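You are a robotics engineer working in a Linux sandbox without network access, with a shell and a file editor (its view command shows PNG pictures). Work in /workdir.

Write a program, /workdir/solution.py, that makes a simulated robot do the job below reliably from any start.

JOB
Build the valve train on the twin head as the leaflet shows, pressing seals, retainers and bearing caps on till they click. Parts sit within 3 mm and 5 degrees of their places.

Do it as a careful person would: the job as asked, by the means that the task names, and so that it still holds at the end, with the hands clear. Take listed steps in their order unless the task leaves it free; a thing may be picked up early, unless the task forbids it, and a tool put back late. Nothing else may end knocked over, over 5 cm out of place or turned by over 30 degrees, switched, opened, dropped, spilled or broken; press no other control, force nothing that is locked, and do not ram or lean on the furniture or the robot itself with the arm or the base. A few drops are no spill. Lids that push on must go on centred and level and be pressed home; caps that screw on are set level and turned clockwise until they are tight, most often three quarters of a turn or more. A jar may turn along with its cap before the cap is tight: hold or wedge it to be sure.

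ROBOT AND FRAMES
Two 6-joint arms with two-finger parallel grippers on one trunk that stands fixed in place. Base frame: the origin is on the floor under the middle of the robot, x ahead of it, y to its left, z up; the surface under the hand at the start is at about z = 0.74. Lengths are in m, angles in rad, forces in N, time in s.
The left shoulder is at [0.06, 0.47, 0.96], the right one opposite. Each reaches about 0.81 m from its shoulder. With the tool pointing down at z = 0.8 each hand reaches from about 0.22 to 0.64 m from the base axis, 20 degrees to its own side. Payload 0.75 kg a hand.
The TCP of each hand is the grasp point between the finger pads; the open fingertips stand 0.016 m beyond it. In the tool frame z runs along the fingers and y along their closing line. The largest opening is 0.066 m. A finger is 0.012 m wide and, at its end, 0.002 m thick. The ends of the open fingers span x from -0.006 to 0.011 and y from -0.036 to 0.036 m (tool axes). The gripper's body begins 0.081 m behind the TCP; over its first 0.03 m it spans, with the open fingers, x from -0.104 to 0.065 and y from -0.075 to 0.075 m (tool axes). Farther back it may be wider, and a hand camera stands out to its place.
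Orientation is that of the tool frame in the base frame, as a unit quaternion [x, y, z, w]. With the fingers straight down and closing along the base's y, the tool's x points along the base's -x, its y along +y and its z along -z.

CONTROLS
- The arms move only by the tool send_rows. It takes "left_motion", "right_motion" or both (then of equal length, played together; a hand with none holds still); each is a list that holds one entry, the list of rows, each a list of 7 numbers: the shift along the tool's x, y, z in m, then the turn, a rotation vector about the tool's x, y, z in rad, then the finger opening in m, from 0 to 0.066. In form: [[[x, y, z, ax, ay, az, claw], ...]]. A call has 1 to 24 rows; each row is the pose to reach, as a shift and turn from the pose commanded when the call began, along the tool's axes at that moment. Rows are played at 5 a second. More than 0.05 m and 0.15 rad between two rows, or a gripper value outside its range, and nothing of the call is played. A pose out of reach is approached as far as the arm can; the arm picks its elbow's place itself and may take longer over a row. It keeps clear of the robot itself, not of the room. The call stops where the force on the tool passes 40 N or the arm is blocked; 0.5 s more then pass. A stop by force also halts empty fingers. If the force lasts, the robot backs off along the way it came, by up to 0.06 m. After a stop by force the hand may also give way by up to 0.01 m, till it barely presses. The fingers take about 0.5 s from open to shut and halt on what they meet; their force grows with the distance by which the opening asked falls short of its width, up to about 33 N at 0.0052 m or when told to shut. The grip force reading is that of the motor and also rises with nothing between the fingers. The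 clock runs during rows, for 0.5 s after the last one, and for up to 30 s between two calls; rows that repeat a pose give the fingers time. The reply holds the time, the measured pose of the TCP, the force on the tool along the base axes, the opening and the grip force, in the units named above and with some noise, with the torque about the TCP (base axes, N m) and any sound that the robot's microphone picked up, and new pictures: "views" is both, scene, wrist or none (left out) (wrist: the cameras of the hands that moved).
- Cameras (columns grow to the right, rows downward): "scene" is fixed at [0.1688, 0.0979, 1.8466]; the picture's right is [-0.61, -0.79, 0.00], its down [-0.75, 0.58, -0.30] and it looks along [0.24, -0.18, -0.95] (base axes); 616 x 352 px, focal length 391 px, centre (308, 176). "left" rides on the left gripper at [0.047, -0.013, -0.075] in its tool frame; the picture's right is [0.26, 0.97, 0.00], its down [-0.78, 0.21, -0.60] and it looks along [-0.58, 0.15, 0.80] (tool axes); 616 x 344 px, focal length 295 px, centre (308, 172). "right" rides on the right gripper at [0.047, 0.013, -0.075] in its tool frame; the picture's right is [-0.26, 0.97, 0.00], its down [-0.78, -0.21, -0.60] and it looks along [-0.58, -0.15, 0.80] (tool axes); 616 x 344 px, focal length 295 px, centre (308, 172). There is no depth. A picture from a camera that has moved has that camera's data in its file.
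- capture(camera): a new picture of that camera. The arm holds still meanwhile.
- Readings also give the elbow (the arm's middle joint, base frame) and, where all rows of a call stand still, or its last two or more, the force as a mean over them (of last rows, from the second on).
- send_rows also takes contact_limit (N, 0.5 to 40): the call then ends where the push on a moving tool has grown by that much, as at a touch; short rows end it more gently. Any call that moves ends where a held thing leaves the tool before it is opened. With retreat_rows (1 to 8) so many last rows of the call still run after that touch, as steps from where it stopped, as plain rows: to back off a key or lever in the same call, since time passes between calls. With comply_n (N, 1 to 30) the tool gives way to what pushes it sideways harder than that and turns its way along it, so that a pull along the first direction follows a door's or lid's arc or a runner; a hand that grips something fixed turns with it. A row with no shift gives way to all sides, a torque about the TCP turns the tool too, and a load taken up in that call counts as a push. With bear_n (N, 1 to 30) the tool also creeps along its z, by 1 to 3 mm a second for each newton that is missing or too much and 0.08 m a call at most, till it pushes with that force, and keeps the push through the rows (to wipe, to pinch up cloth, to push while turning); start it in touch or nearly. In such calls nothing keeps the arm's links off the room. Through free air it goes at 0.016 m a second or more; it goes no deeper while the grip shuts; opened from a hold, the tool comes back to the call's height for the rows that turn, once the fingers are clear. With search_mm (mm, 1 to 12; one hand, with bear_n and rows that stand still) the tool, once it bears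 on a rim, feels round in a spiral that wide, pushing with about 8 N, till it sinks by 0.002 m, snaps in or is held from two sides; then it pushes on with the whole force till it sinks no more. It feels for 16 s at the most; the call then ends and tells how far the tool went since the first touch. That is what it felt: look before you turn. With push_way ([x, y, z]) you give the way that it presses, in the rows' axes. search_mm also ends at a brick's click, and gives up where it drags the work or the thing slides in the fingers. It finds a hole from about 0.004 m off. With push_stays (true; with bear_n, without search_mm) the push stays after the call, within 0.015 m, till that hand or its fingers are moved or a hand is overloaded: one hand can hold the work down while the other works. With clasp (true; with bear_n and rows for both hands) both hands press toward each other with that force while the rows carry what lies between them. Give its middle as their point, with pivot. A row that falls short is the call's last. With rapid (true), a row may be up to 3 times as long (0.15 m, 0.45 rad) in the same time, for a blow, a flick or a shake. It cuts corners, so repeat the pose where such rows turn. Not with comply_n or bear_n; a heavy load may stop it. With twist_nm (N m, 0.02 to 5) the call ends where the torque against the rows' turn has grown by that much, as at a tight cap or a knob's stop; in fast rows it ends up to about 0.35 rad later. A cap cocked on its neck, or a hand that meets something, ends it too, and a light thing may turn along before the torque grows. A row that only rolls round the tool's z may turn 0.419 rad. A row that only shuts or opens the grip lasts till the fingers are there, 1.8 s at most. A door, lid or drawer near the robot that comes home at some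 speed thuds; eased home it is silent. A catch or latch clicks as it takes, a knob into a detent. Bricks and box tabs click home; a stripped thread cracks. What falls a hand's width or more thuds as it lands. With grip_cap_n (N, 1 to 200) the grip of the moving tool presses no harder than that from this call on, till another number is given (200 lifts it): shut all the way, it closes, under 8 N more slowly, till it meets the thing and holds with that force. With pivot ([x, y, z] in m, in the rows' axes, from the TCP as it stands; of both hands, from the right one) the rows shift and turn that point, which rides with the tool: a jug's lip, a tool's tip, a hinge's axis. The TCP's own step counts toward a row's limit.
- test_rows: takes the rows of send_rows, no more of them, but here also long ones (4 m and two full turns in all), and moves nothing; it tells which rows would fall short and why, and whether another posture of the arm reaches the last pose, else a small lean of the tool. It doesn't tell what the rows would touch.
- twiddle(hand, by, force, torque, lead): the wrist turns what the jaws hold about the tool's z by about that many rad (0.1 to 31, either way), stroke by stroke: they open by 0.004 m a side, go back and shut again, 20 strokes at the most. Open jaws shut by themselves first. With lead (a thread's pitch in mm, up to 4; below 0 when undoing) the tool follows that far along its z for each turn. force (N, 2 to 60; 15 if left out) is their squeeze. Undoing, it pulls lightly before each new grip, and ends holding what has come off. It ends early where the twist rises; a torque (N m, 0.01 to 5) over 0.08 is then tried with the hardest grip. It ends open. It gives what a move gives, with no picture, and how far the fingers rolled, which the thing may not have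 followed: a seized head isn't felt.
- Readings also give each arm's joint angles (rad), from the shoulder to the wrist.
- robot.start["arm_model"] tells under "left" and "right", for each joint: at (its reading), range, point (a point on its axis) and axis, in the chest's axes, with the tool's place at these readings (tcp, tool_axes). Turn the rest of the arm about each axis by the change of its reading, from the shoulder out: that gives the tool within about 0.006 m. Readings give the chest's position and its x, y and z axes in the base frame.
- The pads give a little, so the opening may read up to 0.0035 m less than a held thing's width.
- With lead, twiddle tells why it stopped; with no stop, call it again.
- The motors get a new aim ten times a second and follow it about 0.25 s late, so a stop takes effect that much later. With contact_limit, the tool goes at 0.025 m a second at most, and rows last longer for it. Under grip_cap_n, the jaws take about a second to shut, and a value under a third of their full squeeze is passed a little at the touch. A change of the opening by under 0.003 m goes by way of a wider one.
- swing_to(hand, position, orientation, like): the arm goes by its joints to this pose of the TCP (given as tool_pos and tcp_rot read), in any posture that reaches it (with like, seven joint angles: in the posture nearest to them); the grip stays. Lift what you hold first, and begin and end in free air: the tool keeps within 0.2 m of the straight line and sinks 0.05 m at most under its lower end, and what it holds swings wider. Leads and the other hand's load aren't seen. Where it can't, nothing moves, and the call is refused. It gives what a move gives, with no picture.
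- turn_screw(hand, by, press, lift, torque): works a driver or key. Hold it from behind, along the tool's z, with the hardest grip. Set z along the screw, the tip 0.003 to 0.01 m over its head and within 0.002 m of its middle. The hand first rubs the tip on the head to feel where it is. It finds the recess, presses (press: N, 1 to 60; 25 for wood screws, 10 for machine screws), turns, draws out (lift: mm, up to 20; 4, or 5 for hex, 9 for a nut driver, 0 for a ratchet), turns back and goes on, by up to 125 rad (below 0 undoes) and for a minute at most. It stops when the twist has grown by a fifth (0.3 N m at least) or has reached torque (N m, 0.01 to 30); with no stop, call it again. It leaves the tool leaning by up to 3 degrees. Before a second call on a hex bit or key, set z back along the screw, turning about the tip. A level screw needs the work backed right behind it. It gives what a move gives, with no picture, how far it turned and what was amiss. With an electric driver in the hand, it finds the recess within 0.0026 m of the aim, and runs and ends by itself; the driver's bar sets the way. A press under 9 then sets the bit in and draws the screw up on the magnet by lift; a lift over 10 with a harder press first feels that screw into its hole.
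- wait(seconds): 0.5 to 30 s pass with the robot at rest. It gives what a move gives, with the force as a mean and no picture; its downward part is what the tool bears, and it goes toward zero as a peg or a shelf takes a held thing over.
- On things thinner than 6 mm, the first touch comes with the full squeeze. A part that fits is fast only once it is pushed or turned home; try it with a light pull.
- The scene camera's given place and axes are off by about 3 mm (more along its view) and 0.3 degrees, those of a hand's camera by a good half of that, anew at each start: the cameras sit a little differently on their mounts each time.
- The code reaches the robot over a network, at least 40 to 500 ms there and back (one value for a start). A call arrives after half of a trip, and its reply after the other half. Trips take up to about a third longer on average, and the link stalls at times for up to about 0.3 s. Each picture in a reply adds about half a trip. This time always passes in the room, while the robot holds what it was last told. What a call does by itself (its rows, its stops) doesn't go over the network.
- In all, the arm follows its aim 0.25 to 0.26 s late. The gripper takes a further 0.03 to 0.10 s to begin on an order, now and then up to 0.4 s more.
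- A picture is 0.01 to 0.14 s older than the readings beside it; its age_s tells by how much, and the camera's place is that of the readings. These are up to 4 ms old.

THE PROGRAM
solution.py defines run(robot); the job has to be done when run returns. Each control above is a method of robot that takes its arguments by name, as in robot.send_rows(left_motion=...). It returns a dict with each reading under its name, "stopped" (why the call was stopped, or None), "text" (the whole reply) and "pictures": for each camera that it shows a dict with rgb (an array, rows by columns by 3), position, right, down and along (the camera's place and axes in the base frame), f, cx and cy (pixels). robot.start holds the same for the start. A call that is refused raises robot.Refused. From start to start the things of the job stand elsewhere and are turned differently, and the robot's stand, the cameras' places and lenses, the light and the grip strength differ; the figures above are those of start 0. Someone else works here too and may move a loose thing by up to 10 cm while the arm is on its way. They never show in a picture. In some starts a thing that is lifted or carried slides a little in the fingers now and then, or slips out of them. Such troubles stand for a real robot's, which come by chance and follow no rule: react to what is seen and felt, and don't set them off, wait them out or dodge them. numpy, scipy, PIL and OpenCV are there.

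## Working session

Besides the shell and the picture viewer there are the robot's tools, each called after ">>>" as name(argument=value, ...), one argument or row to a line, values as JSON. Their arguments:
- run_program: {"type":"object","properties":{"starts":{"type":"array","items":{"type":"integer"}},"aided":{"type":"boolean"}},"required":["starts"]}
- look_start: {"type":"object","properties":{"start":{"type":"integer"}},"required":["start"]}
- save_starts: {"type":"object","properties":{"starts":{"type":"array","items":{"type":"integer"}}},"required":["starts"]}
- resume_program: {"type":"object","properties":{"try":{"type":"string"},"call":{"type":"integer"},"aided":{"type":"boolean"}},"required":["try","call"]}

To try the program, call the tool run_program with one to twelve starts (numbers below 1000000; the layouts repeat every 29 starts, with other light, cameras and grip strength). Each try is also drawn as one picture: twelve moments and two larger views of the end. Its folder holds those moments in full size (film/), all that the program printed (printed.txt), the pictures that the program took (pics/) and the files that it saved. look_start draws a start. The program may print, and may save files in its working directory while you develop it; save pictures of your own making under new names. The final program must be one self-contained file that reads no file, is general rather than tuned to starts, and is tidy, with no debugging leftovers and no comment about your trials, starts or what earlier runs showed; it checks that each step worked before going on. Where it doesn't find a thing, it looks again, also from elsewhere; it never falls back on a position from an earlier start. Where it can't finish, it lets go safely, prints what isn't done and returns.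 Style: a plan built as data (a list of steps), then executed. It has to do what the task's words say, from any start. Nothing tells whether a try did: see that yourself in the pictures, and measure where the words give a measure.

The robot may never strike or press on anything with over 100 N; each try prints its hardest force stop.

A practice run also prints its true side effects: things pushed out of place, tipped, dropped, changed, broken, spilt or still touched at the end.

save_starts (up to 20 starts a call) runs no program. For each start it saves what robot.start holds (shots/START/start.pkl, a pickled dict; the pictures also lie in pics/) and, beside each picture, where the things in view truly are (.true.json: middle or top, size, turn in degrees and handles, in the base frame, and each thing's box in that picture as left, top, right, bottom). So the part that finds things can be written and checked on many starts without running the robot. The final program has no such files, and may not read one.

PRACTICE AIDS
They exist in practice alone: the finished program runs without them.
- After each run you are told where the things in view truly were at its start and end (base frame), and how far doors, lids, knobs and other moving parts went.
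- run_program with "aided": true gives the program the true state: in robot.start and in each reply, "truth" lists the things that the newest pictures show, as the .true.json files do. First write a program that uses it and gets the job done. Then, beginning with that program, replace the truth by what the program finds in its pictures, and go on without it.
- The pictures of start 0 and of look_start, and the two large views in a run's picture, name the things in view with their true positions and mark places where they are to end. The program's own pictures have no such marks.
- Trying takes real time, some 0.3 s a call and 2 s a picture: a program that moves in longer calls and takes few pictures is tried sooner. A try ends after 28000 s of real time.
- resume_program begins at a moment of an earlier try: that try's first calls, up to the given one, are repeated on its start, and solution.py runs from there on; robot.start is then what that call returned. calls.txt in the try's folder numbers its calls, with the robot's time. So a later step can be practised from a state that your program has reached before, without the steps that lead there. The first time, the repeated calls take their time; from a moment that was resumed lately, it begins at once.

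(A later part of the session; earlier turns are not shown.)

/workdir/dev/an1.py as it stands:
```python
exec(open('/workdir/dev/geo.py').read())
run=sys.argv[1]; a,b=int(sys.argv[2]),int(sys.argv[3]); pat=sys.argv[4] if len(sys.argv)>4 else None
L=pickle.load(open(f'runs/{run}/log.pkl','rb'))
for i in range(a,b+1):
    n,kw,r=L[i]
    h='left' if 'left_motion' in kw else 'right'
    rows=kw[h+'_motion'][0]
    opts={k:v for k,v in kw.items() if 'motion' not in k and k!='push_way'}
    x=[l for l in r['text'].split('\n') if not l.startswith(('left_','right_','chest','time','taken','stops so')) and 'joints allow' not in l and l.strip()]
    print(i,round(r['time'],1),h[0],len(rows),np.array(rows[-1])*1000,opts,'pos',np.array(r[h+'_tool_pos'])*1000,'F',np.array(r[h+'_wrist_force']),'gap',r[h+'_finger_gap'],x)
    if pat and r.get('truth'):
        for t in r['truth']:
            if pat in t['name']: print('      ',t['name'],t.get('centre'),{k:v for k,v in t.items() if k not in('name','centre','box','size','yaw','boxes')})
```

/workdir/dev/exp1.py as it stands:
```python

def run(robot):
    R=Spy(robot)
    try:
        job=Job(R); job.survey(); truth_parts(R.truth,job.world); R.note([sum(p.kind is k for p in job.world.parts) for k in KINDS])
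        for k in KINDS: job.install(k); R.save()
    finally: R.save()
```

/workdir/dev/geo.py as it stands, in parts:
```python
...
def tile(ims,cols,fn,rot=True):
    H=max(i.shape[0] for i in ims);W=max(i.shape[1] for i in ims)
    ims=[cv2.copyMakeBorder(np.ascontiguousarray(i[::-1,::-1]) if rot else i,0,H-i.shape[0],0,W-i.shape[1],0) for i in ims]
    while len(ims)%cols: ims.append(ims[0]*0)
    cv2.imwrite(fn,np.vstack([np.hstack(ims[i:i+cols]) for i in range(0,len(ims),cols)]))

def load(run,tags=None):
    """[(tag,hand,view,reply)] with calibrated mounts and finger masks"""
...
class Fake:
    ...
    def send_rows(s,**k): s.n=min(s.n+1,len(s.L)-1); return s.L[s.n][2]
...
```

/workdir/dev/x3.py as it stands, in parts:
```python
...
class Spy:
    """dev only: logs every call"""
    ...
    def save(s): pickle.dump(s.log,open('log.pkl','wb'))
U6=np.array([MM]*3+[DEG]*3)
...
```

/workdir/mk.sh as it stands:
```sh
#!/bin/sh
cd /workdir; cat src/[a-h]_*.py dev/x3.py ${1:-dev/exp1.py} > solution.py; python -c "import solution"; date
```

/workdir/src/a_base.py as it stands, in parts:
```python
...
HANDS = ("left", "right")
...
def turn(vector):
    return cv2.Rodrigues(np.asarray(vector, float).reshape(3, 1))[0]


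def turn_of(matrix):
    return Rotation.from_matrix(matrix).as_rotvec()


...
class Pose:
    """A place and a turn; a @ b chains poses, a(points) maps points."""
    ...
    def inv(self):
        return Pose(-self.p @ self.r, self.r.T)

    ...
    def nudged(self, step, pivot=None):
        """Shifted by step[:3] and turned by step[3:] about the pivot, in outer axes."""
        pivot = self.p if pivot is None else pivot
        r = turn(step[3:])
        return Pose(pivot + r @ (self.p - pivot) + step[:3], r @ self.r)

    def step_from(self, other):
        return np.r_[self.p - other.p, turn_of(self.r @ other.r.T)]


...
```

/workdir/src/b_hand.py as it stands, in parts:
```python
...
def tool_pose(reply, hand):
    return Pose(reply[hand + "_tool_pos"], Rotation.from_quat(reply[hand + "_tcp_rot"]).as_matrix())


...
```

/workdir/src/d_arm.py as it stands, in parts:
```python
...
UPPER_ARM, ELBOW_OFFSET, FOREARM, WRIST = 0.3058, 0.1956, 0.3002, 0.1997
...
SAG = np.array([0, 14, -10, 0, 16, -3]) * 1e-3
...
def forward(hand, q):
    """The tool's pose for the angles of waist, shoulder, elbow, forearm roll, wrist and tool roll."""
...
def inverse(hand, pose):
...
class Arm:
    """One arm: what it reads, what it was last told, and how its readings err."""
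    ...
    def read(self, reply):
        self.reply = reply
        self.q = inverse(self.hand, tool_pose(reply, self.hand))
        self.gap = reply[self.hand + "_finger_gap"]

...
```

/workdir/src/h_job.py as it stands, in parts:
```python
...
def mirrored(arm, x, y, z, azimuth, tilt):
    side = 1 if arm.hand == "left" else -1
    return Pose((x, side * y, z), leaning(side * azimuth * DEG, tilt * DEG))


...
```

```bash
cd /workdir; cat > dev/an2.py <<'E'
exec(open('/workdir/dev/geo.py').read())
def jac(hand,q):
    p=forward(hand,q); return np.array([forward(hand,q+1e-6*np.eye(6)[j]).step_from(p)/1e-6 for j in range(6)])
def series(run,h):
    L=pickle.load(open(f'runs/{run}/log.pkl','rb')); out=[]
    q=inverse(h,tool_pose(L[0][2],h)); cmd=forward(h,q-SAG)
    for i,(n,kw,r) in enumerate(L[1:],1):
        if h+'_motion' not in kw: continue
        rows=kw[h+'_motion'][0]; q=inverse(h,tool_pose(r,h))
        path=[inverse(h,cmd@Pose(x[:3],turn(x[3:6]))) for x in rows]
        cmd=cmd@Pose(rows[-1][:3],turn(rows[-1][3:6]))
        reset=bool(r['stopped']) or 'out of reach' in r['text'] or 'bear_n' in kw
        if reset: cmd=forward(h,q-SAG)
        tau=jac(h,q)@np.r_[r[h+'_wrist_force'],r[h+'_wrist_torque']]
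        out.append(dict(i=i,q=q,aim=inverse(h,cmd),tau=tau,reset=reset,n=len(rows),path=path,gap=r[h+'_finger_gap'],F=np.array(r[h+'_wrist_force']),z=r[h+'_tool_pos'][2]))
    return out
if __name__=='__main__':
  np.set_printoptions(precision=1,suppress=True,linewidth=200)
  for run,h,a,b in [('009_start0','right',8,23),('009_start0','left',62,70),('009_start19','left',127,135)]:
    S=series(run,h)
    for p,s in zip(S,S[1:]):
        if a<=s['i']<=b: print(s['i'],s['n'],'daim',(s['aim']-p['aim'])*1e3,'dq',(s['q']-p['q'])*1e3,'e',(s['aim']-s['q'])*1e3,'tau',np.round(s['tau'],2).tolist())
    print(s['q'])
E
python dev/an2.py; python dev/an1.py 009_start19 127 134; python dev/an1.py 009_start0 334 338 cap
```

```text
8 19 daim [-481.9 -664.9  876.9  204.5 -195.2 1681.1] dq [-479.6 -647.4  862.2  203.6 -196.8 1674.6] e [ -4.2 -24.5  20.1   2.5 -18.    7.5] tau [0.1, -0.1, -1.8, 0.0, -1.04, -0.0]
9 12 daim [ 828.5  633.2 -253.1   -3.5 -433.1   42.1] dq [ 829.7  601.9 -220.3   -1.2 -430.7   46.9] e [ -5.4   6.7 -12.7   0.2 -20.4   2.7] tau [-0.1, 0.56, 2.37, 0.02, 1.48, -0.01]
10 4 daim [   0.   123.    -3.2   -5.3 -126.7    8.9] dq [  -3.2  123.6   -4.4   -4.4 -127.1    8.2] e [ -2.1   6.2 -11.6  -0.7 -19.9   3.5] tau [-0.18, 0.18, 2.15, 0.02, 1.41, 0.05]
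11 1 daim [  3.9  10.2  18.3   9.4 -23.5  -9.8] dq [  0.3   9.2   4.3   8.8 -23.5 -10.2] e [  1.5   7.2   2.4  -0.1 -19.8   3.9] tau [-0.15, -1.4, -1.3, -0.06, -0.33, -0.01]
12 1 daim [ 0.9  0.5  3.1 -4.   8.   4. ] dq [-0.2  2.5  6.   1.6 -2.2 -3.1] e [ 2.6  5.3 -0.5 -5.7 -9.6 11.1] tau [-0.09, -0.99, -1.14, -0.02, -0.45, 0.01]
13 1 daim [  1.1 -13.7 -12.   -4.2   5.6   4.3] dq [ 0.7 -0.7  1.4 -3.7  7.4  3.3] e [  3.   -7.7 -13.9  -6.1 -11.4  12.1] tau [0.01, 1.5, 1.56, 0.05, 0.43, 0.01]
14 2 daim [0. 0. 0. 0. 0. 0.] dq [ 0.2  0.7 -2.4 -2.6  2.6  2. ] e [  2.8  -8.4 -11.5  -3.5 -14.   10. ] tau [-0.27, 0.55, 0.92, -0.04, 0.5, 0.01]
15 3 daim [   0.  -116.3  -14.9    1.5  122.8   -2.1] dq [   0.4 -105.6   -9.8   -1.   116.3   -1. ] e [  2.4 -19.1 -16.6  -1.1  -7.4   8.9] tau [-0.21, 1.91, 1.15, -0.05, 0.03, -0.01]
16 8 daim [-271.   215.9 -636.5    8.   453.   -96. ] dq [-271.6  204.5 -652.5    6.5  455.9  -89.5] e [  3.   -7.7  -0.6   0.5 -10.4   2.5] tau [0.38, 1.58, 3.15, 0.09, 2.03, 0.02]
17 2 daim [  4.6 -16.2  63.3   5.6 -69.2  -8.8] dq [  5.9  -1.4  37.7   5.4 -52.7  -6. ] e [  1.7 -22.5  25.    0.7 -26.9  -0.2] tau [0.26, -1.17, -1.79, 0.06, -0.97, 0.01]
18 1 daim [ -7.1  -1.8  28.2   2.5 -15.3  -1.8] dq [ -3.8   1.6  37.6   3.3 -23.4  -4.7] e [ -1.6 -26.   15.6  -0.1 -18.9   2.7] tau [0.26, -0.8, -2.34, 0.08, -1.61, 0.03]
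19 1 daim [  6.   -3.5 -12.   -4.    8.1   4. ] dq [ 2.5 -0.8  1.6 -0.9  3.6  2.8] e [  1.9 -28.7   2.   -3.2 -14.4   4. ] tau [-0.21, 1.34, 0.63, -0.05, -0.13, 0.03]
20 1 daim [ -6.   -2.7 -11.    0.5   4.5   0.2] dq [ -2.1  -0.  -16.1   1.4  13.6   0.2] e [ -2.1 -31.4   7.   -4.2 -23.5   4. ] tau [0.28, 2.06, 1.74, 0.07, 0.5, -0.02]
21 1 daim [ 6.  -2.7 12.  -1.3 -9.1  0. ] dq [  1.2  -0.1   4.9  -1.9 -10.6   0.9] e [  2.7 -34.   14.2  -3.6 -22.1   3.1] tau [-0.15, -0.6, -2.97, -0.09, -2.22, -0.03]
22 4 daim [ -1.7  36.4  16.    4.1 -28.8  -4.4] dq [  1.1   4.   26.1  -1.3 -33.8  -0.4] e [ -0.1  -1.6   4.1   1.9 -17.   -0.9] tau [-0.46, -0.93, -0.31, -0.19, 0.2, -0.0]
23 5 daim [ -4.3  48.2  33.7   2.4 -75.6  -1.9] dq [ -0.4  41.1  32.7  -0.7 -75.7  -0.1] e [ -4.    5.5   5.1   4.9 -16.8  -2.8] tau [-0.27, -6.49, -3.43, -0.14, 0.01, 0.01]
[ 0.2 -0.1  1.9 -0.   1.3 -0. ]
62 3 daim [   0.  -115.1  -12.    -2.2  103.1    2.8] dq [ -0.  -81.9  -1.9  -9.3  91.1   9.8] e [  6.  -61.9 -18.1  -6.6  28.3   8.1] tau [-0.14, 2.27, 0.53, 0.05, -0.37, 0.03]
63 11 daim [-477.6  123.1 -488.   -92.6  397.3  132.1] dq [-481.4   88.4 -478.6  -93.4  395.2  130.3] e [  9.8 -27.2 -27.5  -5.8  30.4   9.9] tau [-0.41, 1.51, 3.03, 0.03, 2.3, 0.01]
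64 2 daim [  6.7  44.4 -12.5   2.5 -39.7  -4.8] dq [ 12.4  60.2 -44.7  -4.3 -15.9   8.5] e [  4.  -42.9   4.8   1.    6.6  -3.3] tau [-0.01, 1.24, 2.72, 0.17, 2.28, 0.02]
65 1 daim [ -7.4 -20.1  28.6   8.6 -18.3  -9.9] dq [ -0.1   3.7   6.8   6.2 -11.9  -9.7] e [ -3.3 -66.7  26.6   3.4   0.2  -3.6] tau [0.74, -2.93, -3.7, 0.08, -2.35, 0.02]
66 1 daim [ -7.  -13.5  21.8   2.4  -6.4  -0.2] dq [-12.1 -15.7  54.4  10.1 -30.8  -4.9] e [  1.8 -64.5  -6.1  -4.3  24.7   1.1] tau [0.59, 0.55, -1.32, 0.1, -1.62, -0.01]
67 1 daim [  6.   15.4 -32.6  -7.7  24.5   4.6] dq [  0.3  -2.2 -28.   -7.8  25.   -2.1] e [  7.4 -46.9 -10.6  -4.2  24.1   7.8] tau [-0.83, 1.24, 1.82, -0.11, 1.22, 0.0]
68 1 daim [ 4.7 10.6 -4.6  0.7 -4.1  6.8] dq [  5.1   3.4 -16.   -2.3   7.    7.4] e [  7.  -39.7   0.8  -1.3  13.    7.2] tau [-0.03, 0.78, 1.97, 0.02, 1.64, 0.0]
69 1 daim [-3.1  1.  12.   3.3 -7.6 -4. ] dq [-0.5  3.7  4.4  4.  -6.9 -0.9] e [  4.4 -42.3   8.4  -1.9  12.4   4. ] tau [0.27, -1.1, -0.64, -0.03, -0.13, -0.01]
70 5 daim [  0.6   9.7  27.   -5.3 -30.2   6.7] dq [ -1.1   1.   46.5   1.3 -44.3   1.3] e [  6.1 -33.6 -11.2  -8.5  26.6   9.5] tau [-0.34, -2.11, -2.02, -0.11, -0.96, 0.01]
[-0.7  0.8  0.9 -0.2  1.3  0.9]
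127 3 daim [   0.  -143.8  -17.4  -80.3  120.6  125.3] dq [   1.1 -140.2   -6.2  -70.2  114.2  109.7] e [ 10.8 -59.3 -10.9 -11.5  11.8  30.9] tau [0.21, 1.32, 0.75, -0.08, -0.32, 0.05]
128 24 daim [ -485.9   788.7 -1726.2  -662.4   201.1  2297.2] dq [ -479.6   760.8 -1712.   -676.5   202.9  2322.9] e [  4.5 -31.4 -25.    2.6  10.1   5.2] tau [0.02, 0.93, 1.95, 0.13, 2.19, 0.04]
129 2 daim [  0.    4.9  -0.   -0.  -12.9  -0. ] dq [ -0.5   6.5  -6.2   0.9 -11.5  -0.8] e [  5.  -33.  -18.8   1.8   8.6   6.1] tau [0.67, 0.27, 1.1, 0.16, 1.43, -0.03]
130 2 daim [  -6.6  112.2 -183.6   20.1   99.7  -25.8] dq [  -3.1   70.3 -100.7   14.2   53.   -12.9] e [   1.6    8.8 -101.7    7.7   55.3   -6.9] tau [0.54, -0.8, -0.37, 0.06, 0.05, -0.02]
131 1 daim [ -1.5 -56.8 118.9  -3.2 -38.4  -3.8] dq [ -4.   11.5 -11.9   8.1  21.9 -16.4] e [  4.1 -59.4  29.1  -3.6  -5.    5.8] tau [0.36, -2.1, -2.0, 0.1, -1.63, 0.0]
132 1 daim [  6.  -56.5 106.9 -10.9 -48.2  14.3] dq [  2.5 -49.4 132.1  -6.2 -70.9   5.4] e [  7.7 -66.5   3.9  -8.4  17.7  14.7] tau [0.52, -1.0, -3.06, 0.18, -3.61, 0.02]
133 1 daim [   0.1 -137.8  239.    -7.6 -110.3   17.2] dq [   4.  -122.2  217.5  -14.1  -84.1   19.1] e [  3.8 -82.2  25.4  -1.8  -8.5  12.8] tau [-0.15, -0.35, -2.51, -0.06, -2.56, -0.0]
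134 1 daim [  -6.  -230.6  456.6    1.4 -246.4    8. ] dq [  -7.  -234.4  456.    -2.8 -239.2   11.9] e [  4.8 -78.4  26.    2.4 -15.6   9. ] tau [-0.04, -0.04, -2.42, -0.12, -1.84, -0.04]
[-1.   0.7  1.1 -0.1  0.8  0.1]
127 202.4 l 3 [-22.75  -0.4  -46.15   5.93   9.43   1.82   0.  ] {} pos [377.8 396.  824.6] F [ 0.2  1.  -4.5] gap 0.0227 []
128 207.8 l 24 [ 380.4  -187.54 -296.66 1179.94  -11.94 2073.58    0.  ] {} pos [ 424.4 -112.5  906.6] F [-6.   9.7 -0.2] gap 0.0227 []
129 208.8 l 2 [-0.65  0.35  2.81 -1.18 -7.92 -0.35  0.  ] {'views': 'wrist'} pos [ 425.7 -114.7  905.7] F [-3.1  6.8  0.5] gap 0.0227 []
130 209.8 l 2 [  7.01  -1.09  13.29 -10.07  30.25  -8.2    0.  ] {'views': 'wrist'} pos [ 426.3 -115.4  891.7] F [0.6 0.6 1.4] gap 0.0227 []
131 210.7 l 1 [ 6.34 -1.96  0.75  4.86 23.24 -7.09  0.  ] {} pos [ 423.5 -113.6  886.3] F [ 4.7 -6.6  2.2] gap 0.0227 []
132 211.4 l 1 [ 2.87  1.96 -3.13  6.    1.13  1.83  0.  ] {} pos [ 422.1 -109.8  875.2] F [ 11.6 -17.2  -1.1] gap 0.023 []
133 212.2 l 1 [  7.43  -2.14 -14.75   2.09  -9.73   6.83   0.  ] {} pos [414.7 -97.1 881. ] F [  8.1 -13.4  -1.1] gap 0.0227 []
134 213.0 l 1 [ 41.27  -5.98 -15.55 -11.62 -19.34  -0.29   0.  ] {} pos [388.7 -62.1 879.3] F [ 5.9 -9.7 -1.3] gap 0.0227 []
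334 522.7 r 1 [ 2.21  2.59 -0.26 -8.    7.78 -0.35  0.  ] {} pos [ 474.5 -150.1  891.4] F [ 6.   5.  -0.5] gap 0.0511 []
       bearing cap [0.628, -0.156, 0.749] {'tilt': 0, 'foot_top_z': [0.74, 0.758]}
       bearing cap [0.474, -0.15, 0.881] {'tilt': 5, 'foot_top_z': [0.871, 0.891]}
335 523.9 r 3 [  3.01  -0.21  19.68 -13.5   13.45  -1.28   0.  ] {} pos [ 475.  -150.3  889.6] F [ 0.2  0.  14.7] gap 0.0511 []
       bearing cap [0.628, -0.156, 0.749] {'tilt': 0, 'foot_top_z': [0.74, 0.758]}
       bearing cap [0.474, -0.15, 0.879] {'tilt': 5, 'foot_top_z': [0.869, 0.889]}
336 530.7 r 4 [0. 0. 0. 0. 0. 0. 0.] {'bear_n': 8, 'search_mm': 3} pos [ 475.8 -147.4  881.6] F [-0.5  0.2  3.3] gap 0.0511 ['the right tool went since the first touch: [0.0007, 0.0027, -0.0081]', 'heard: snap', 'stopped in row 4 (right hand): it sank and bears again, or is held from two sides; the commanded pose is now the measured one']
       bearing cap [0.628, -0.156, 0.749] {'tilt': 0, 'foot_top_z': [0.74, 0.758]}
       bearing cap [0.475, -0.148, 0.872] {'tilt': 0, 'foot_top_z': [0.863, 0.881]}
337 532.9 r 8 [0. 0. 0. 0. 0. 0. 0.] {'views': 'wrist', 'bear_n': 20} pos [ 476.1 -147.4  881.2] F [-7.4 -5.5 21. ] gap 0.0513 []
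       bearing cap [0.628, -0.156, 0.749] {'tilt': 0, 'foot_top_z': [0.74, 0.758]}
       bearing cap [0.475, -0.148, 0.872] {'tilt': 0, 'foot_top_z': [0.863, 0.881]}
338 534.8 r 2 [ 0.  0.  0.  0.  0.  0. 58.] {} pos [ 476.1 -147.3  881.3] F [1.2 0.7 0.3] gap 0.0582 []
       bearing cap [0.628, -0.156, 0.749] {'tilt': 0, 'foot_top_z': [0.74, 0.758]}
       bearing cap [0.475, -0.148, 0.872] {'tilt': 0, 'foot_top_z': [0.863, 0.881]}
```

```bash
cd /workdir; cat > dev/an3.py <<'E'
exec(open('/workdir/dev/geo.py').read())
np.set_printoptions(precision=2,suppress=True,linewidth=200)
def jac(hand,q):
    p=forward(hand,q); return np.array([forward(hand,q+1e-6*np.eye(6)[j]).step_from(p)/1e-6 for j in range(6)])
def series(run,h):
    L=pickle.load(open(f'runs/{run}/log.pkl','rb')); out=[]; seg=0
    q=inverse(h,tool_pose(L[0][2],h)); base=forward(h,q); rel=Pose(); why='start'
    for i,(n,kw,r) in enumerate(L[1:],1):
        if h+'_motion' not in kw: continue
        rows=kw[h+'_motion'][0]; q=inverse(h,tool_pose(r,h))
        rel=rel@Pose(rows[-1][:3],turn(rows[-1][3:6]))
        reset=bool(r['stopped']) or 'out of reach' in r['text'] or 'bear_n' in kw
        if reset: base=forward(h,q); rel=Pose(); seg+=1; why=(i,(r['stopped'] or '')[30:60],'bear' if 'bear_n' in kw else '','oor' if 'out of reach' in r['text'] else ''); continue
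        J=jac(h,q); F=np.array(r[h+'_wrist_force']); T=np.array(r[h+'_wrist_torque'])
        out.append(dict(i=i,q=q,base=base,rel=rel,seg=seg,tau=np.r_[J[:3,:3]@F,J[3:,3:]@T],n=len(rows),gap=r[h+'_finger_gap'],why=why,z=r[h+'_tool_pos'][2],xy=r[h+'_tool_pos'][:2]))
    return out
def feats(s):
    q=s['q']; up,fo,to=math.sin(q[1]+ELBOW_OFFSET),math.sin(q[1]+q[2]),math.sin(q[1]+q[2]+q[4]*math.cos(q[3]))
    return [[s['tau'][0],1],[s['tau'][1],1,up,fo,to],[s['tau'][2],1,fo,to],[s['tau'][3],1,math.sin(q[3])],[s['tau'][4],1,to],[s['tau'][5],1]]
for run,h in [('009_start0','right'),('009_start0','left'),('009_start19','right'),('009_start19','left')]:
    S=[s for s in series(run,h) if (s['gap']>.06 or s['gap']<.035) and s['q'][2]>.6]
    segs=sorted({s['seg'] for s in S}); Fs=[np.array([feats(s)[j] for s in S]) for j in range(6)]
    def E(x):
        x=x.reshape(-1,6)*U6
        return np.array([inverse(h,s['base'].nudged(x[segs.index(s['seg'])])@s['rel'])-s['q'] for s in S])*1e3
    def res(x,show=False):
        e=E(x); out=[]
        for j in range(6):
            w=np.ones(len(e))
            for _ in range(3):
                c=np.linalg.lstsq(Fs[j]*w[:,None],e[:,j]*w,rcond=None)[0]; r=e[:,j]-Fs[j]@c; w=1/np.sqrt(1+(r/4)**2)
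            out.append(r)
            if show: print(' j',j,'coef',c,'resid mad',np.median(abs(r)).round(2),'sd',r.std().round(2),'e sd',e[:,j].std().round(1),'tau pct',np.percentile(Fs[j][:,0],[5,25,75,95]))
        return np.r_[np.concatenate(out)/3,x/np.tile([15,15,15,1,1,1],len(segs))]
    x=least_squares(res,np.zeros(6*len(segs)),loss='soft_l1',max_nfev=8).x
    print(run,h,len(S)); res(x,True)
    for k,g in enumerate(segs): print('   ',[s['why'] for s in S if s['seg']==g][0],sum(s['seg']==g for s in S),x[6*k:6*k+6])
E
time python dev/an3.py
```

```text
009_start0 right 127
 j 0 coef [-1.84 -0.5 ] resid mad 2.19 sd 3.58 e sd 3.7 tau pct [-0.53 -0.22  0.21  0.53]
 j 1 coef [ -5.6   70.8  -19.59 -78.52  24.64] resid mad 10.03 sd 30.17 e sd 34.1 tau pct [-2.69 -0.97  1.34  2.8 ]
 j 2 coef [ -2.43 -21.39  30.78 -37.04] resid mad 5.13 sd 9.55 e sd 12.2 tau pct [-3.52 -1.78  1.09  2.6 ]
 j 3 coef [-11.41   1.52  -7.67] resid mad 2.27 sd 10.04 e sd 10.2 tau pct [-0.08 -0.04  0.03  0.06]
 j 4 coef [-18.72 -18.52  10.78] resid mad 3.88 sd 8.38 e sd 8.7 tau pct [-0.18 -0.1   0.15  0.19]
 j 5 coef [-29.04  -1.28] resid mad 3.13 sd 6.54 e sd 6.7 tau pct [-0.05 -0.02  0.02  0.05]
    start 23 [ 0.35 -0.1   1.68  0.85 -0.51  0.01]
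    (24, '', 'bear', '') 13 [ -0.22  -0.39 -14.54   0.13   0.28   0.02]
    (38, '', 'bear', '') 16 [  2.01   0.99 -16.39   0.31   0.02   0.07]
    (152, '', 'bear', '') 9 [  0.89   2.62 -10.03   0.71  -0.3    0.05]
    (166, '', 'bear', '') 10 [  1.73   2.99 -19.56   0.55  -0.69  -0.23]
    (204, ' it sank and bears again, or i', 'bear', '') 1 [ -5.73  -4.33 -12.26  -0.59   0.65   0.22]
    (206, '', 'bear', '') 42 [  0.21  -3.99 -20.23  -0.78   0.75  -0.21]
    (337, '', 'bear', '') 13 [  2.73   1.17 -17.72   0.22  -0.06   0.08]
009_start0 left 143
 j 0 coef [-2.43 -0.18] resid mad 1.87 sd 3.21 e sd 3.3 tau pct [-0.54 -0.18  0.25  0.64]
 j 1 coef [ -4.12  13.2  -18.02 -30.75   2.18] resid mad 11.19 sd 18.08 e sd 20.5 tau pct [-4.31 -0.98  1.11  2.12]
 j 2 coef [ -3.33   6.52 -10.33  13.69] resid mad 4.98 sd 9.77 e sd 11.7 tau pct [-3.46 -1.76  1.06  2.82]
 j 3 coef [-7.17  4.17 -2.75] resid mad 2.43 sd 4.59 e sd 4.6 tau pct [-0.07 -0.04  0.05  0.09]
 j 4 coef [-20.48   1.59 -12.97] resid mad 4.5 sd 7.95 e sd 9.1 tau pct [-0.23 -0.17  0.19  0.23]
 j 5 coef [-34.27  -3.69] resid mad 3.24 sd 4.82 e sd 4.9 tau pct [-0.05 -0.02  0.03  0.05]
    start 19 [-0.13  0.08  2.87 -0.29 -0.13  0.19]
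    (54, '', 'bear', '') 17 [ 1.37 -2.39 -1.14 -0.53 -1.09  0.22]
    (72, '', 'bear', '') 28 [ 1.31  0.29 -3.09 -0.29 -0.54  0.46]
    (109, '', 'bear', '') 1 [ 0.13 -0.29  0.04  0.16 -0.17 -0.18]
    (111, '', '', 'oor') 3 [-0.7   0.78 -0.25 -1.87 -2.32  0.13]
    (116, 'the force on the tool passed i', '', '') 28 [-0.24  0.12  1.38 -0.82 -0.19  0.65]
    (187, '', 'bear', '') 27 [-0.8  -1.1  -2.8  -0.01  0.03  0.09]
    (281, 'it sank and bears again, or is', 'bear', '') 19 [ 0.62  0.37  2.74 -0.13 -0.59  0.03]
    (366, '', 'bear', '') 1 [-0.01 -0.03 -0.2   0.08 -0.41 -0.33]
009_start19 right 56
 j 0 coef [-6.5  -0.47] resid mad 1.58 sd 2.75 e sd 3.9 tau pct [-0.47 -0.11  0.2   0.46]
 j 1 coef [ -5.49 -16.63  -3.75   0.58  25.95] resid mad 7.17 sd 11.59 e sd 13.7 tau pct [-2.34 -0.79  0.92  2.02]
 j 2 coef [-3.81 -0.78 -8.53 10.43] resid mad 2.67 sd 5.81 e sd 8.3 tau pct [-2.37 -1.02  0.95  2.44]
 j 3 coef [-25.28   1.3   12.54] resid mad 1.58 sd 2.63 e sd 3.1 tau pct [-0.08 -0.05  0.04  0.07]
 j 4 coef [-23.72   0.23 -13.78] resid mad 2.69 sd 6.52 e sd 7.3 tau pct [-0.16 -0.12  0.14  0.22]
 j 5 coef [-3.44 -1.1 ] resid mad 1.98 sd 3.17 e sd 3.2 tau pct [-0.05 -0.02  0.02  0.04]
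    start 20 [-0.67 -0.2  11.1   1.14 -0.98  0.11]
    (21, '', 'bear', '') 4 [ 1.29  1.7  -7.57  0.36  0.09 -0.04]
    (29, '', '', 'oor') 8 [ 1.21  2.23  6.05  0.48 -0.15 -0.21]
    (38, '', 'bear', '') 5 [ 1.01  1.97 -6.8   0.52  0.05 -0.08]
    (67, '', '', 'oor') 19 [-0.17  2.54  4.87  0.68 -0.01  0.15]
009_start19 left 40
 j 0 coef [-4.06  3.15] resid mad 1.71 sd 3.14 e sd 3.5 tau pct [-0.54 -0.2   0.25  0.54]
 j 1 coef [-4.14 -9.28 -1.11 -7.86  1.74] resid mad 7.5 sd 12.38 e sd 14.5 tau pct [-3.82 -1.43  0.41  1.52]
 j 2 coef [ -3.74 -11.12   8.15  10.49] resid mad 3.38 sd 4.77 e sd 8.5 tau pct [-2.66 -1.73  0.89  2.93]
 j 3 coef [-21.79  -2.45   5.78] resid mad 1.95 sd 3.61 e sd 4.2 tau pct [-0.07 -0.06  0.05  0.09]
 j 4 coef [-20.68  -4.8   -5.55] resid mad 2.4 sd 4.28 e sd 6.2 tau pct [-0.22 -0.17  0.2   0.24]
 j 5 coef [-26.04   4.97] resid mad 3.52 sd 4.79 e sd 4.8 tau pct [-0.04 -0.02  0.03  0.04]
    start 23 [ 1.99  0.75  7.71 -0.87 -1.    0.08]
    (58, '', 'bear', '') 17 [-0.1  -2.87 -9.9  -0.32  0.   -0.05]
real	0m7.824s
user	0m10.007s
sys	0m0.072s
```

```bash
cd /workdir; sed -i 's|tau=np.r_\[J\[:3,:3\]@F,J\[3:,3:\]@T\]|tau=tauof(J,F,T)|' dev/an3.py; sed -i 's|^def series|def tauof(J,F,T):\n    w=J[3:,3:]@T; Jp=J[:,:3].T\n    return np.r_[np.linalg.solve(Jp[:,:3],Jp@Jp.T@F-Jp[:,3:]@w),w]\ndef series|' dev/an3.py; python dev/an3.py | grep -v "^    "
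```

```text
009_start0 right 127
 j 0 coef [-1.69 -0.13] resid mad 2.29 sd 3.53 e sd 3.6 tau pct [-0.6  -0.25  0.2   0.57]
 j 1 coef [ -8.43  64.64 -20.84 -65.9   20.06] resid mad 8.09 sd 28.75 e sd 34.9 tau pct [-2.22 -0.76  1.43  2.98]
 j 2 coef [ -1.3  -22.58  33.74 -38.55] resid mad 5.38 sd 9.93 e sd 12.5 tau pct [-5.6  -2.67  1.43  4.87]
 j 3 coef [-11.57   0.38  -7.1 ] resid mad 2.11 sd 10.07 e sd 10.2 tau pct [-0.08 -0.04  0.03  0.06]
 j 4 coef [-17.99 -20.24  11.25] resid mad 3.64 sd 8.22 e sd 8.6 tau pct [-0.18 -0.1   0.15  0.19]
 j 5 coef [-28.67  -0.72] resid mad 2.99 sd 6.47 e sd 6.6 tau pct [-0.05 -0.02  0.02  0.05]
009_start0 left 143
 j 0 coef [-2.33  0.18] resid mad 1.93 sd 3.11 e sd 3.2 tau pct [-0.58 -0.21  0.27  0.64]
 j 1 coef [ -6.6    3.74 -16.1  -19.58  -4.02] resid mad 8.61 sd 13.72 e sd 18.7 tau pct [-3.85 -0.78  1.11  2.2 ]
 j 2 coef [-1.95  5.43 -7.76 11.08] resid mad 4.59 sd 9.27 e sd 11.2 tau pct [-6.66 -2.42  1.62  5.48]
 j 3 coef [-6.98  3.12 -0.14] resid mad 2.14 sd 4.26 e sd 4.3 tau pct [-0.07 -0.04  0.05  0.09]
 j 4 coef [-21.06   0.06 -14.84] resid mad 4.61 sd 6.65 e sd 8.2 tau pct [-0.23 -0.17  0.19  0.23]
 j 5 coef [-33.43  -3.74] resid mad 3.3 sd 4.72 e sd 4.9 tau pct [-0.05 -0.02  0.03  0.05]
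009_start19 right 56
 j 0 coef [-5.85 -0.31] resid mad 1.45 sd 2.81 e sd 4.0 tau pct [-0.54 -0.12  0.22  0.46]
 j 1 coef [ -8.62 -11.5   -9.3    1.31   9.79] resid mad 3.57 sd 11.41 e sd 14.2 tau pct [-2.42 -0.71  1.    2.02]
 j 2 coef [-2.23 -1.92 -5.19 10.86] resid mad 2.96 sd 6.24 e sd 8.2 tau pct [-3.69 -1.31  1.61  4.58]
 j 3 coef [-24.14   0.42  12.24] resid mad 1.94 sd 2.53 e sd 3.0 tau pct [-0.08 -0.05  0.04  0.07]
 j 4 coef [-23.72  -1.7  -13.66] resid mad 2.63 sd 6.43 e sd 7.2 tau pct [-0.16 -0.12  0.14  0.22]
 j 5 coef [-5.88 -0.9 ] resid mad 1.98 sd 3.11 e sd 3.1 tau pct [-0.05 -0.02  0.02  0.04]
009_start19 left 40
 j 0 coef [-3.92  3.21] resid mad 1.7 sd 3.08 e sd 3.4 tau pct [-0.72 -0.25  0.27  0.59]
 j 1 coef [ -6.59 -11.33 -10.1    0.73 -11.89] resid mad 5.92 sd 9.22 e sd 14.7 tau pct [-3.79 -1.16  0.8   1.48]
 j 2 coef [ -1.85 -11.84  11.08   9.78] resid mad 4.08 sd 5.23 e sd 8.5 tau pct [-4.94 -2.47  1.44  5.42]
 j 3 coef [-20.86  -2.27   5.61] resid mad 1.99 sd 3.57 e sd 4.2 tau pct [-0.07 -0.06  0.05  0.09]
 j 4 coef [-21.02  -6.39  -4.64] resid mad 2.41 sd 4.2 e sd 6.1 tau pct [-0.22 -0.17  0.2   0.24]
 j 5 coef [-22.87   5.01] resid mad 3.39 sd 4.79 e sd 4.8 tau pct [-0.04 -0.02  0.03  0.04]
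```

```bash
cd /workdir; cat > dev/exp2.py <<'E'

def run(robot):
    R=Spy(robot)
    try:
        arms=[Arm(R,h) for h in HANDS]
        for place in [(0.45,0.15,0.92,-40,5),(0.48,0.06,0.92,-45,25)]:
            aims={}
            for a in arms:
                p=mirrored(a,*place)
                if place[1]<.1 and a.hand=='right': p=mirrored(a,0.33,0.25,0.86,-40,5)
                r=R.swing_to(hand=a.hand,position=p.p.tolist(),orientation=Rotation.from_matrix(p.r).as_quat().tolist(),like=None) if 0 else R.swing_to(hand=a.hand,position=p.p.tolist(),orientation=Rotation.from_matrix(p.r).as_quat().tolist())
                aims[a.hand]=inverse(a.hand,p); R.log[-1][2]['aims']=dict(aims)
            for s in (1,2):
                R.wait(seconds=s); R.log[-1][2]['aims']=dict(aims)
            def step(d,n=1):
                rows={}
                for h in HANDS:
                    st=[forward(h,aims[h]).inv@forward(h,aims[h]+d*(i+1)/n) for i in range(n)]; aims[h]=aims[h]+d
                    rows[h+'_motion']=[[[*s.p.tolist(),*turn_of(s.r).tolist(),0.066] for s in st]]
                R.send_rows(**rows); R.log[-1][2]['aims']=dict(aims)
            for j,s in ((1,5e-3),(2,4e-3),(0,1.5e-3),(4,3e-3)):
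                for sign,n in ((1,8),(-1,14),(1,6)):
                    for _ in range(n): step(np.eye(6)[j]*s*sign)
            rng=np.random.default_rng(1)
            for k in range(14):
                d=rng.normal(size=6)*np.array([6,20,20,6,20,6])*1e-3
                step(d); R.wait(seconds=.5); R.log[-1][2]['aims']=dict(aims); step(-d,3)
    finally: R.save()
E
./mk.sh dev/exp2.py
```

```text
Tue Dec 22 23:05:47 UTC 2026
```

>>> run_program(
  starts=[0],
)

```text
start 0: the program ran to its end; ended at 281 s after 316 calls; force stops 0; side effects: none; picture: runs/010_start0/film.png
truly, at the start (base frame, m): blue valve spring middle [0.502, 0.292, 0.764], turned 38.0 degrees; bucket tappet middle [0.292, 0.2, 0.752], turned 151.0 degrees; blue valve spring middle [0.289, 0.273, 0.758], turned 108.0 degrees; bucket tappet middle [0.331, 0.024, 0.752], turned -180.0 degrees; blue valve spring middle [0.569, 0.278, 0.764], turned 83.0 degrees; bucket tappet middle [0.4, 0.413, 0.752], turned -102.0 degrees; blue valve spring middle [0.359, 0.2, 0.764], turned -88.0 degrees; bucket tappet middle [0.439, 0.313, 0.758], turned -170.0 degrees; cam housing middle [0.339, -0.334, 0.764], turned -91.0 degrees; camshaft middle [0.445, -0.361, 0.77], turned -102.0 degrees; stem seal middle [0.319, 0.345, 0.752], turned -105.0 degrees; spring retainer middle [0.371, 0.081, 0.745], turned -160.0 degrees; stem seal middle [0.618, 0.248, 0.746], turned 96.0 degrees; spring retainer middle [0.584, -0.082, 0.745], turned 162.0 degrees; spring retainer middle [0.381, 0.313, 0.751], turned -76.0 degrees; spring retainer middle [0.354, -0.028, 0.745], turned 148.0 degrees
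truly, at the end (base frame, m): blue valve spring middle [0.502, 0.292, 0.764], turned 38.0 degrees; bucket tappet middle [0.292, 0.2, 0.752], turned 151.0 degrees; blue valve spring middle [0.289, 0.273, 0.758], turned 108.0 degrees; bucket tappet middle [0.331, 0.024, 0.752], turned -180.0 degrees; blue valve spring middle [0.569, 0.278, 0.764], turned 83.0 degrees; bucket tappet middle [0.4, 0.413, 0.752], turned -102.0 degrees; blue valve spring middle [0.359, 0.2, 0.764], turned -88.0 degrees; bucket tappet middle [0.439, 0.313, 0.758], turned -170.0 degrees; cam housing middle [0.339, -0.334, 0.764], turned -91.0 degrees; camshaft middle [0.445, -0.361, 0.77], turned -102.0 degrees; stem seal middle [0.319, 0.345, 0.752], turned -105.0 degrees; spring retainer middle [0.371, 0.081, 0.745], turned -160.0 degrees; stem seal middle [0.618, 0.248, 0.746], turned 96.0 degrees; spring retainer middle [0.584, -0.082, 0.745], turned 162.0 degrees; spring retainer middle [0.381, 0.313, 0.751], turned -76.0 degrees; spring retainer middle [0.354, -0.028, 0.745], turned 148.0 degrees
```

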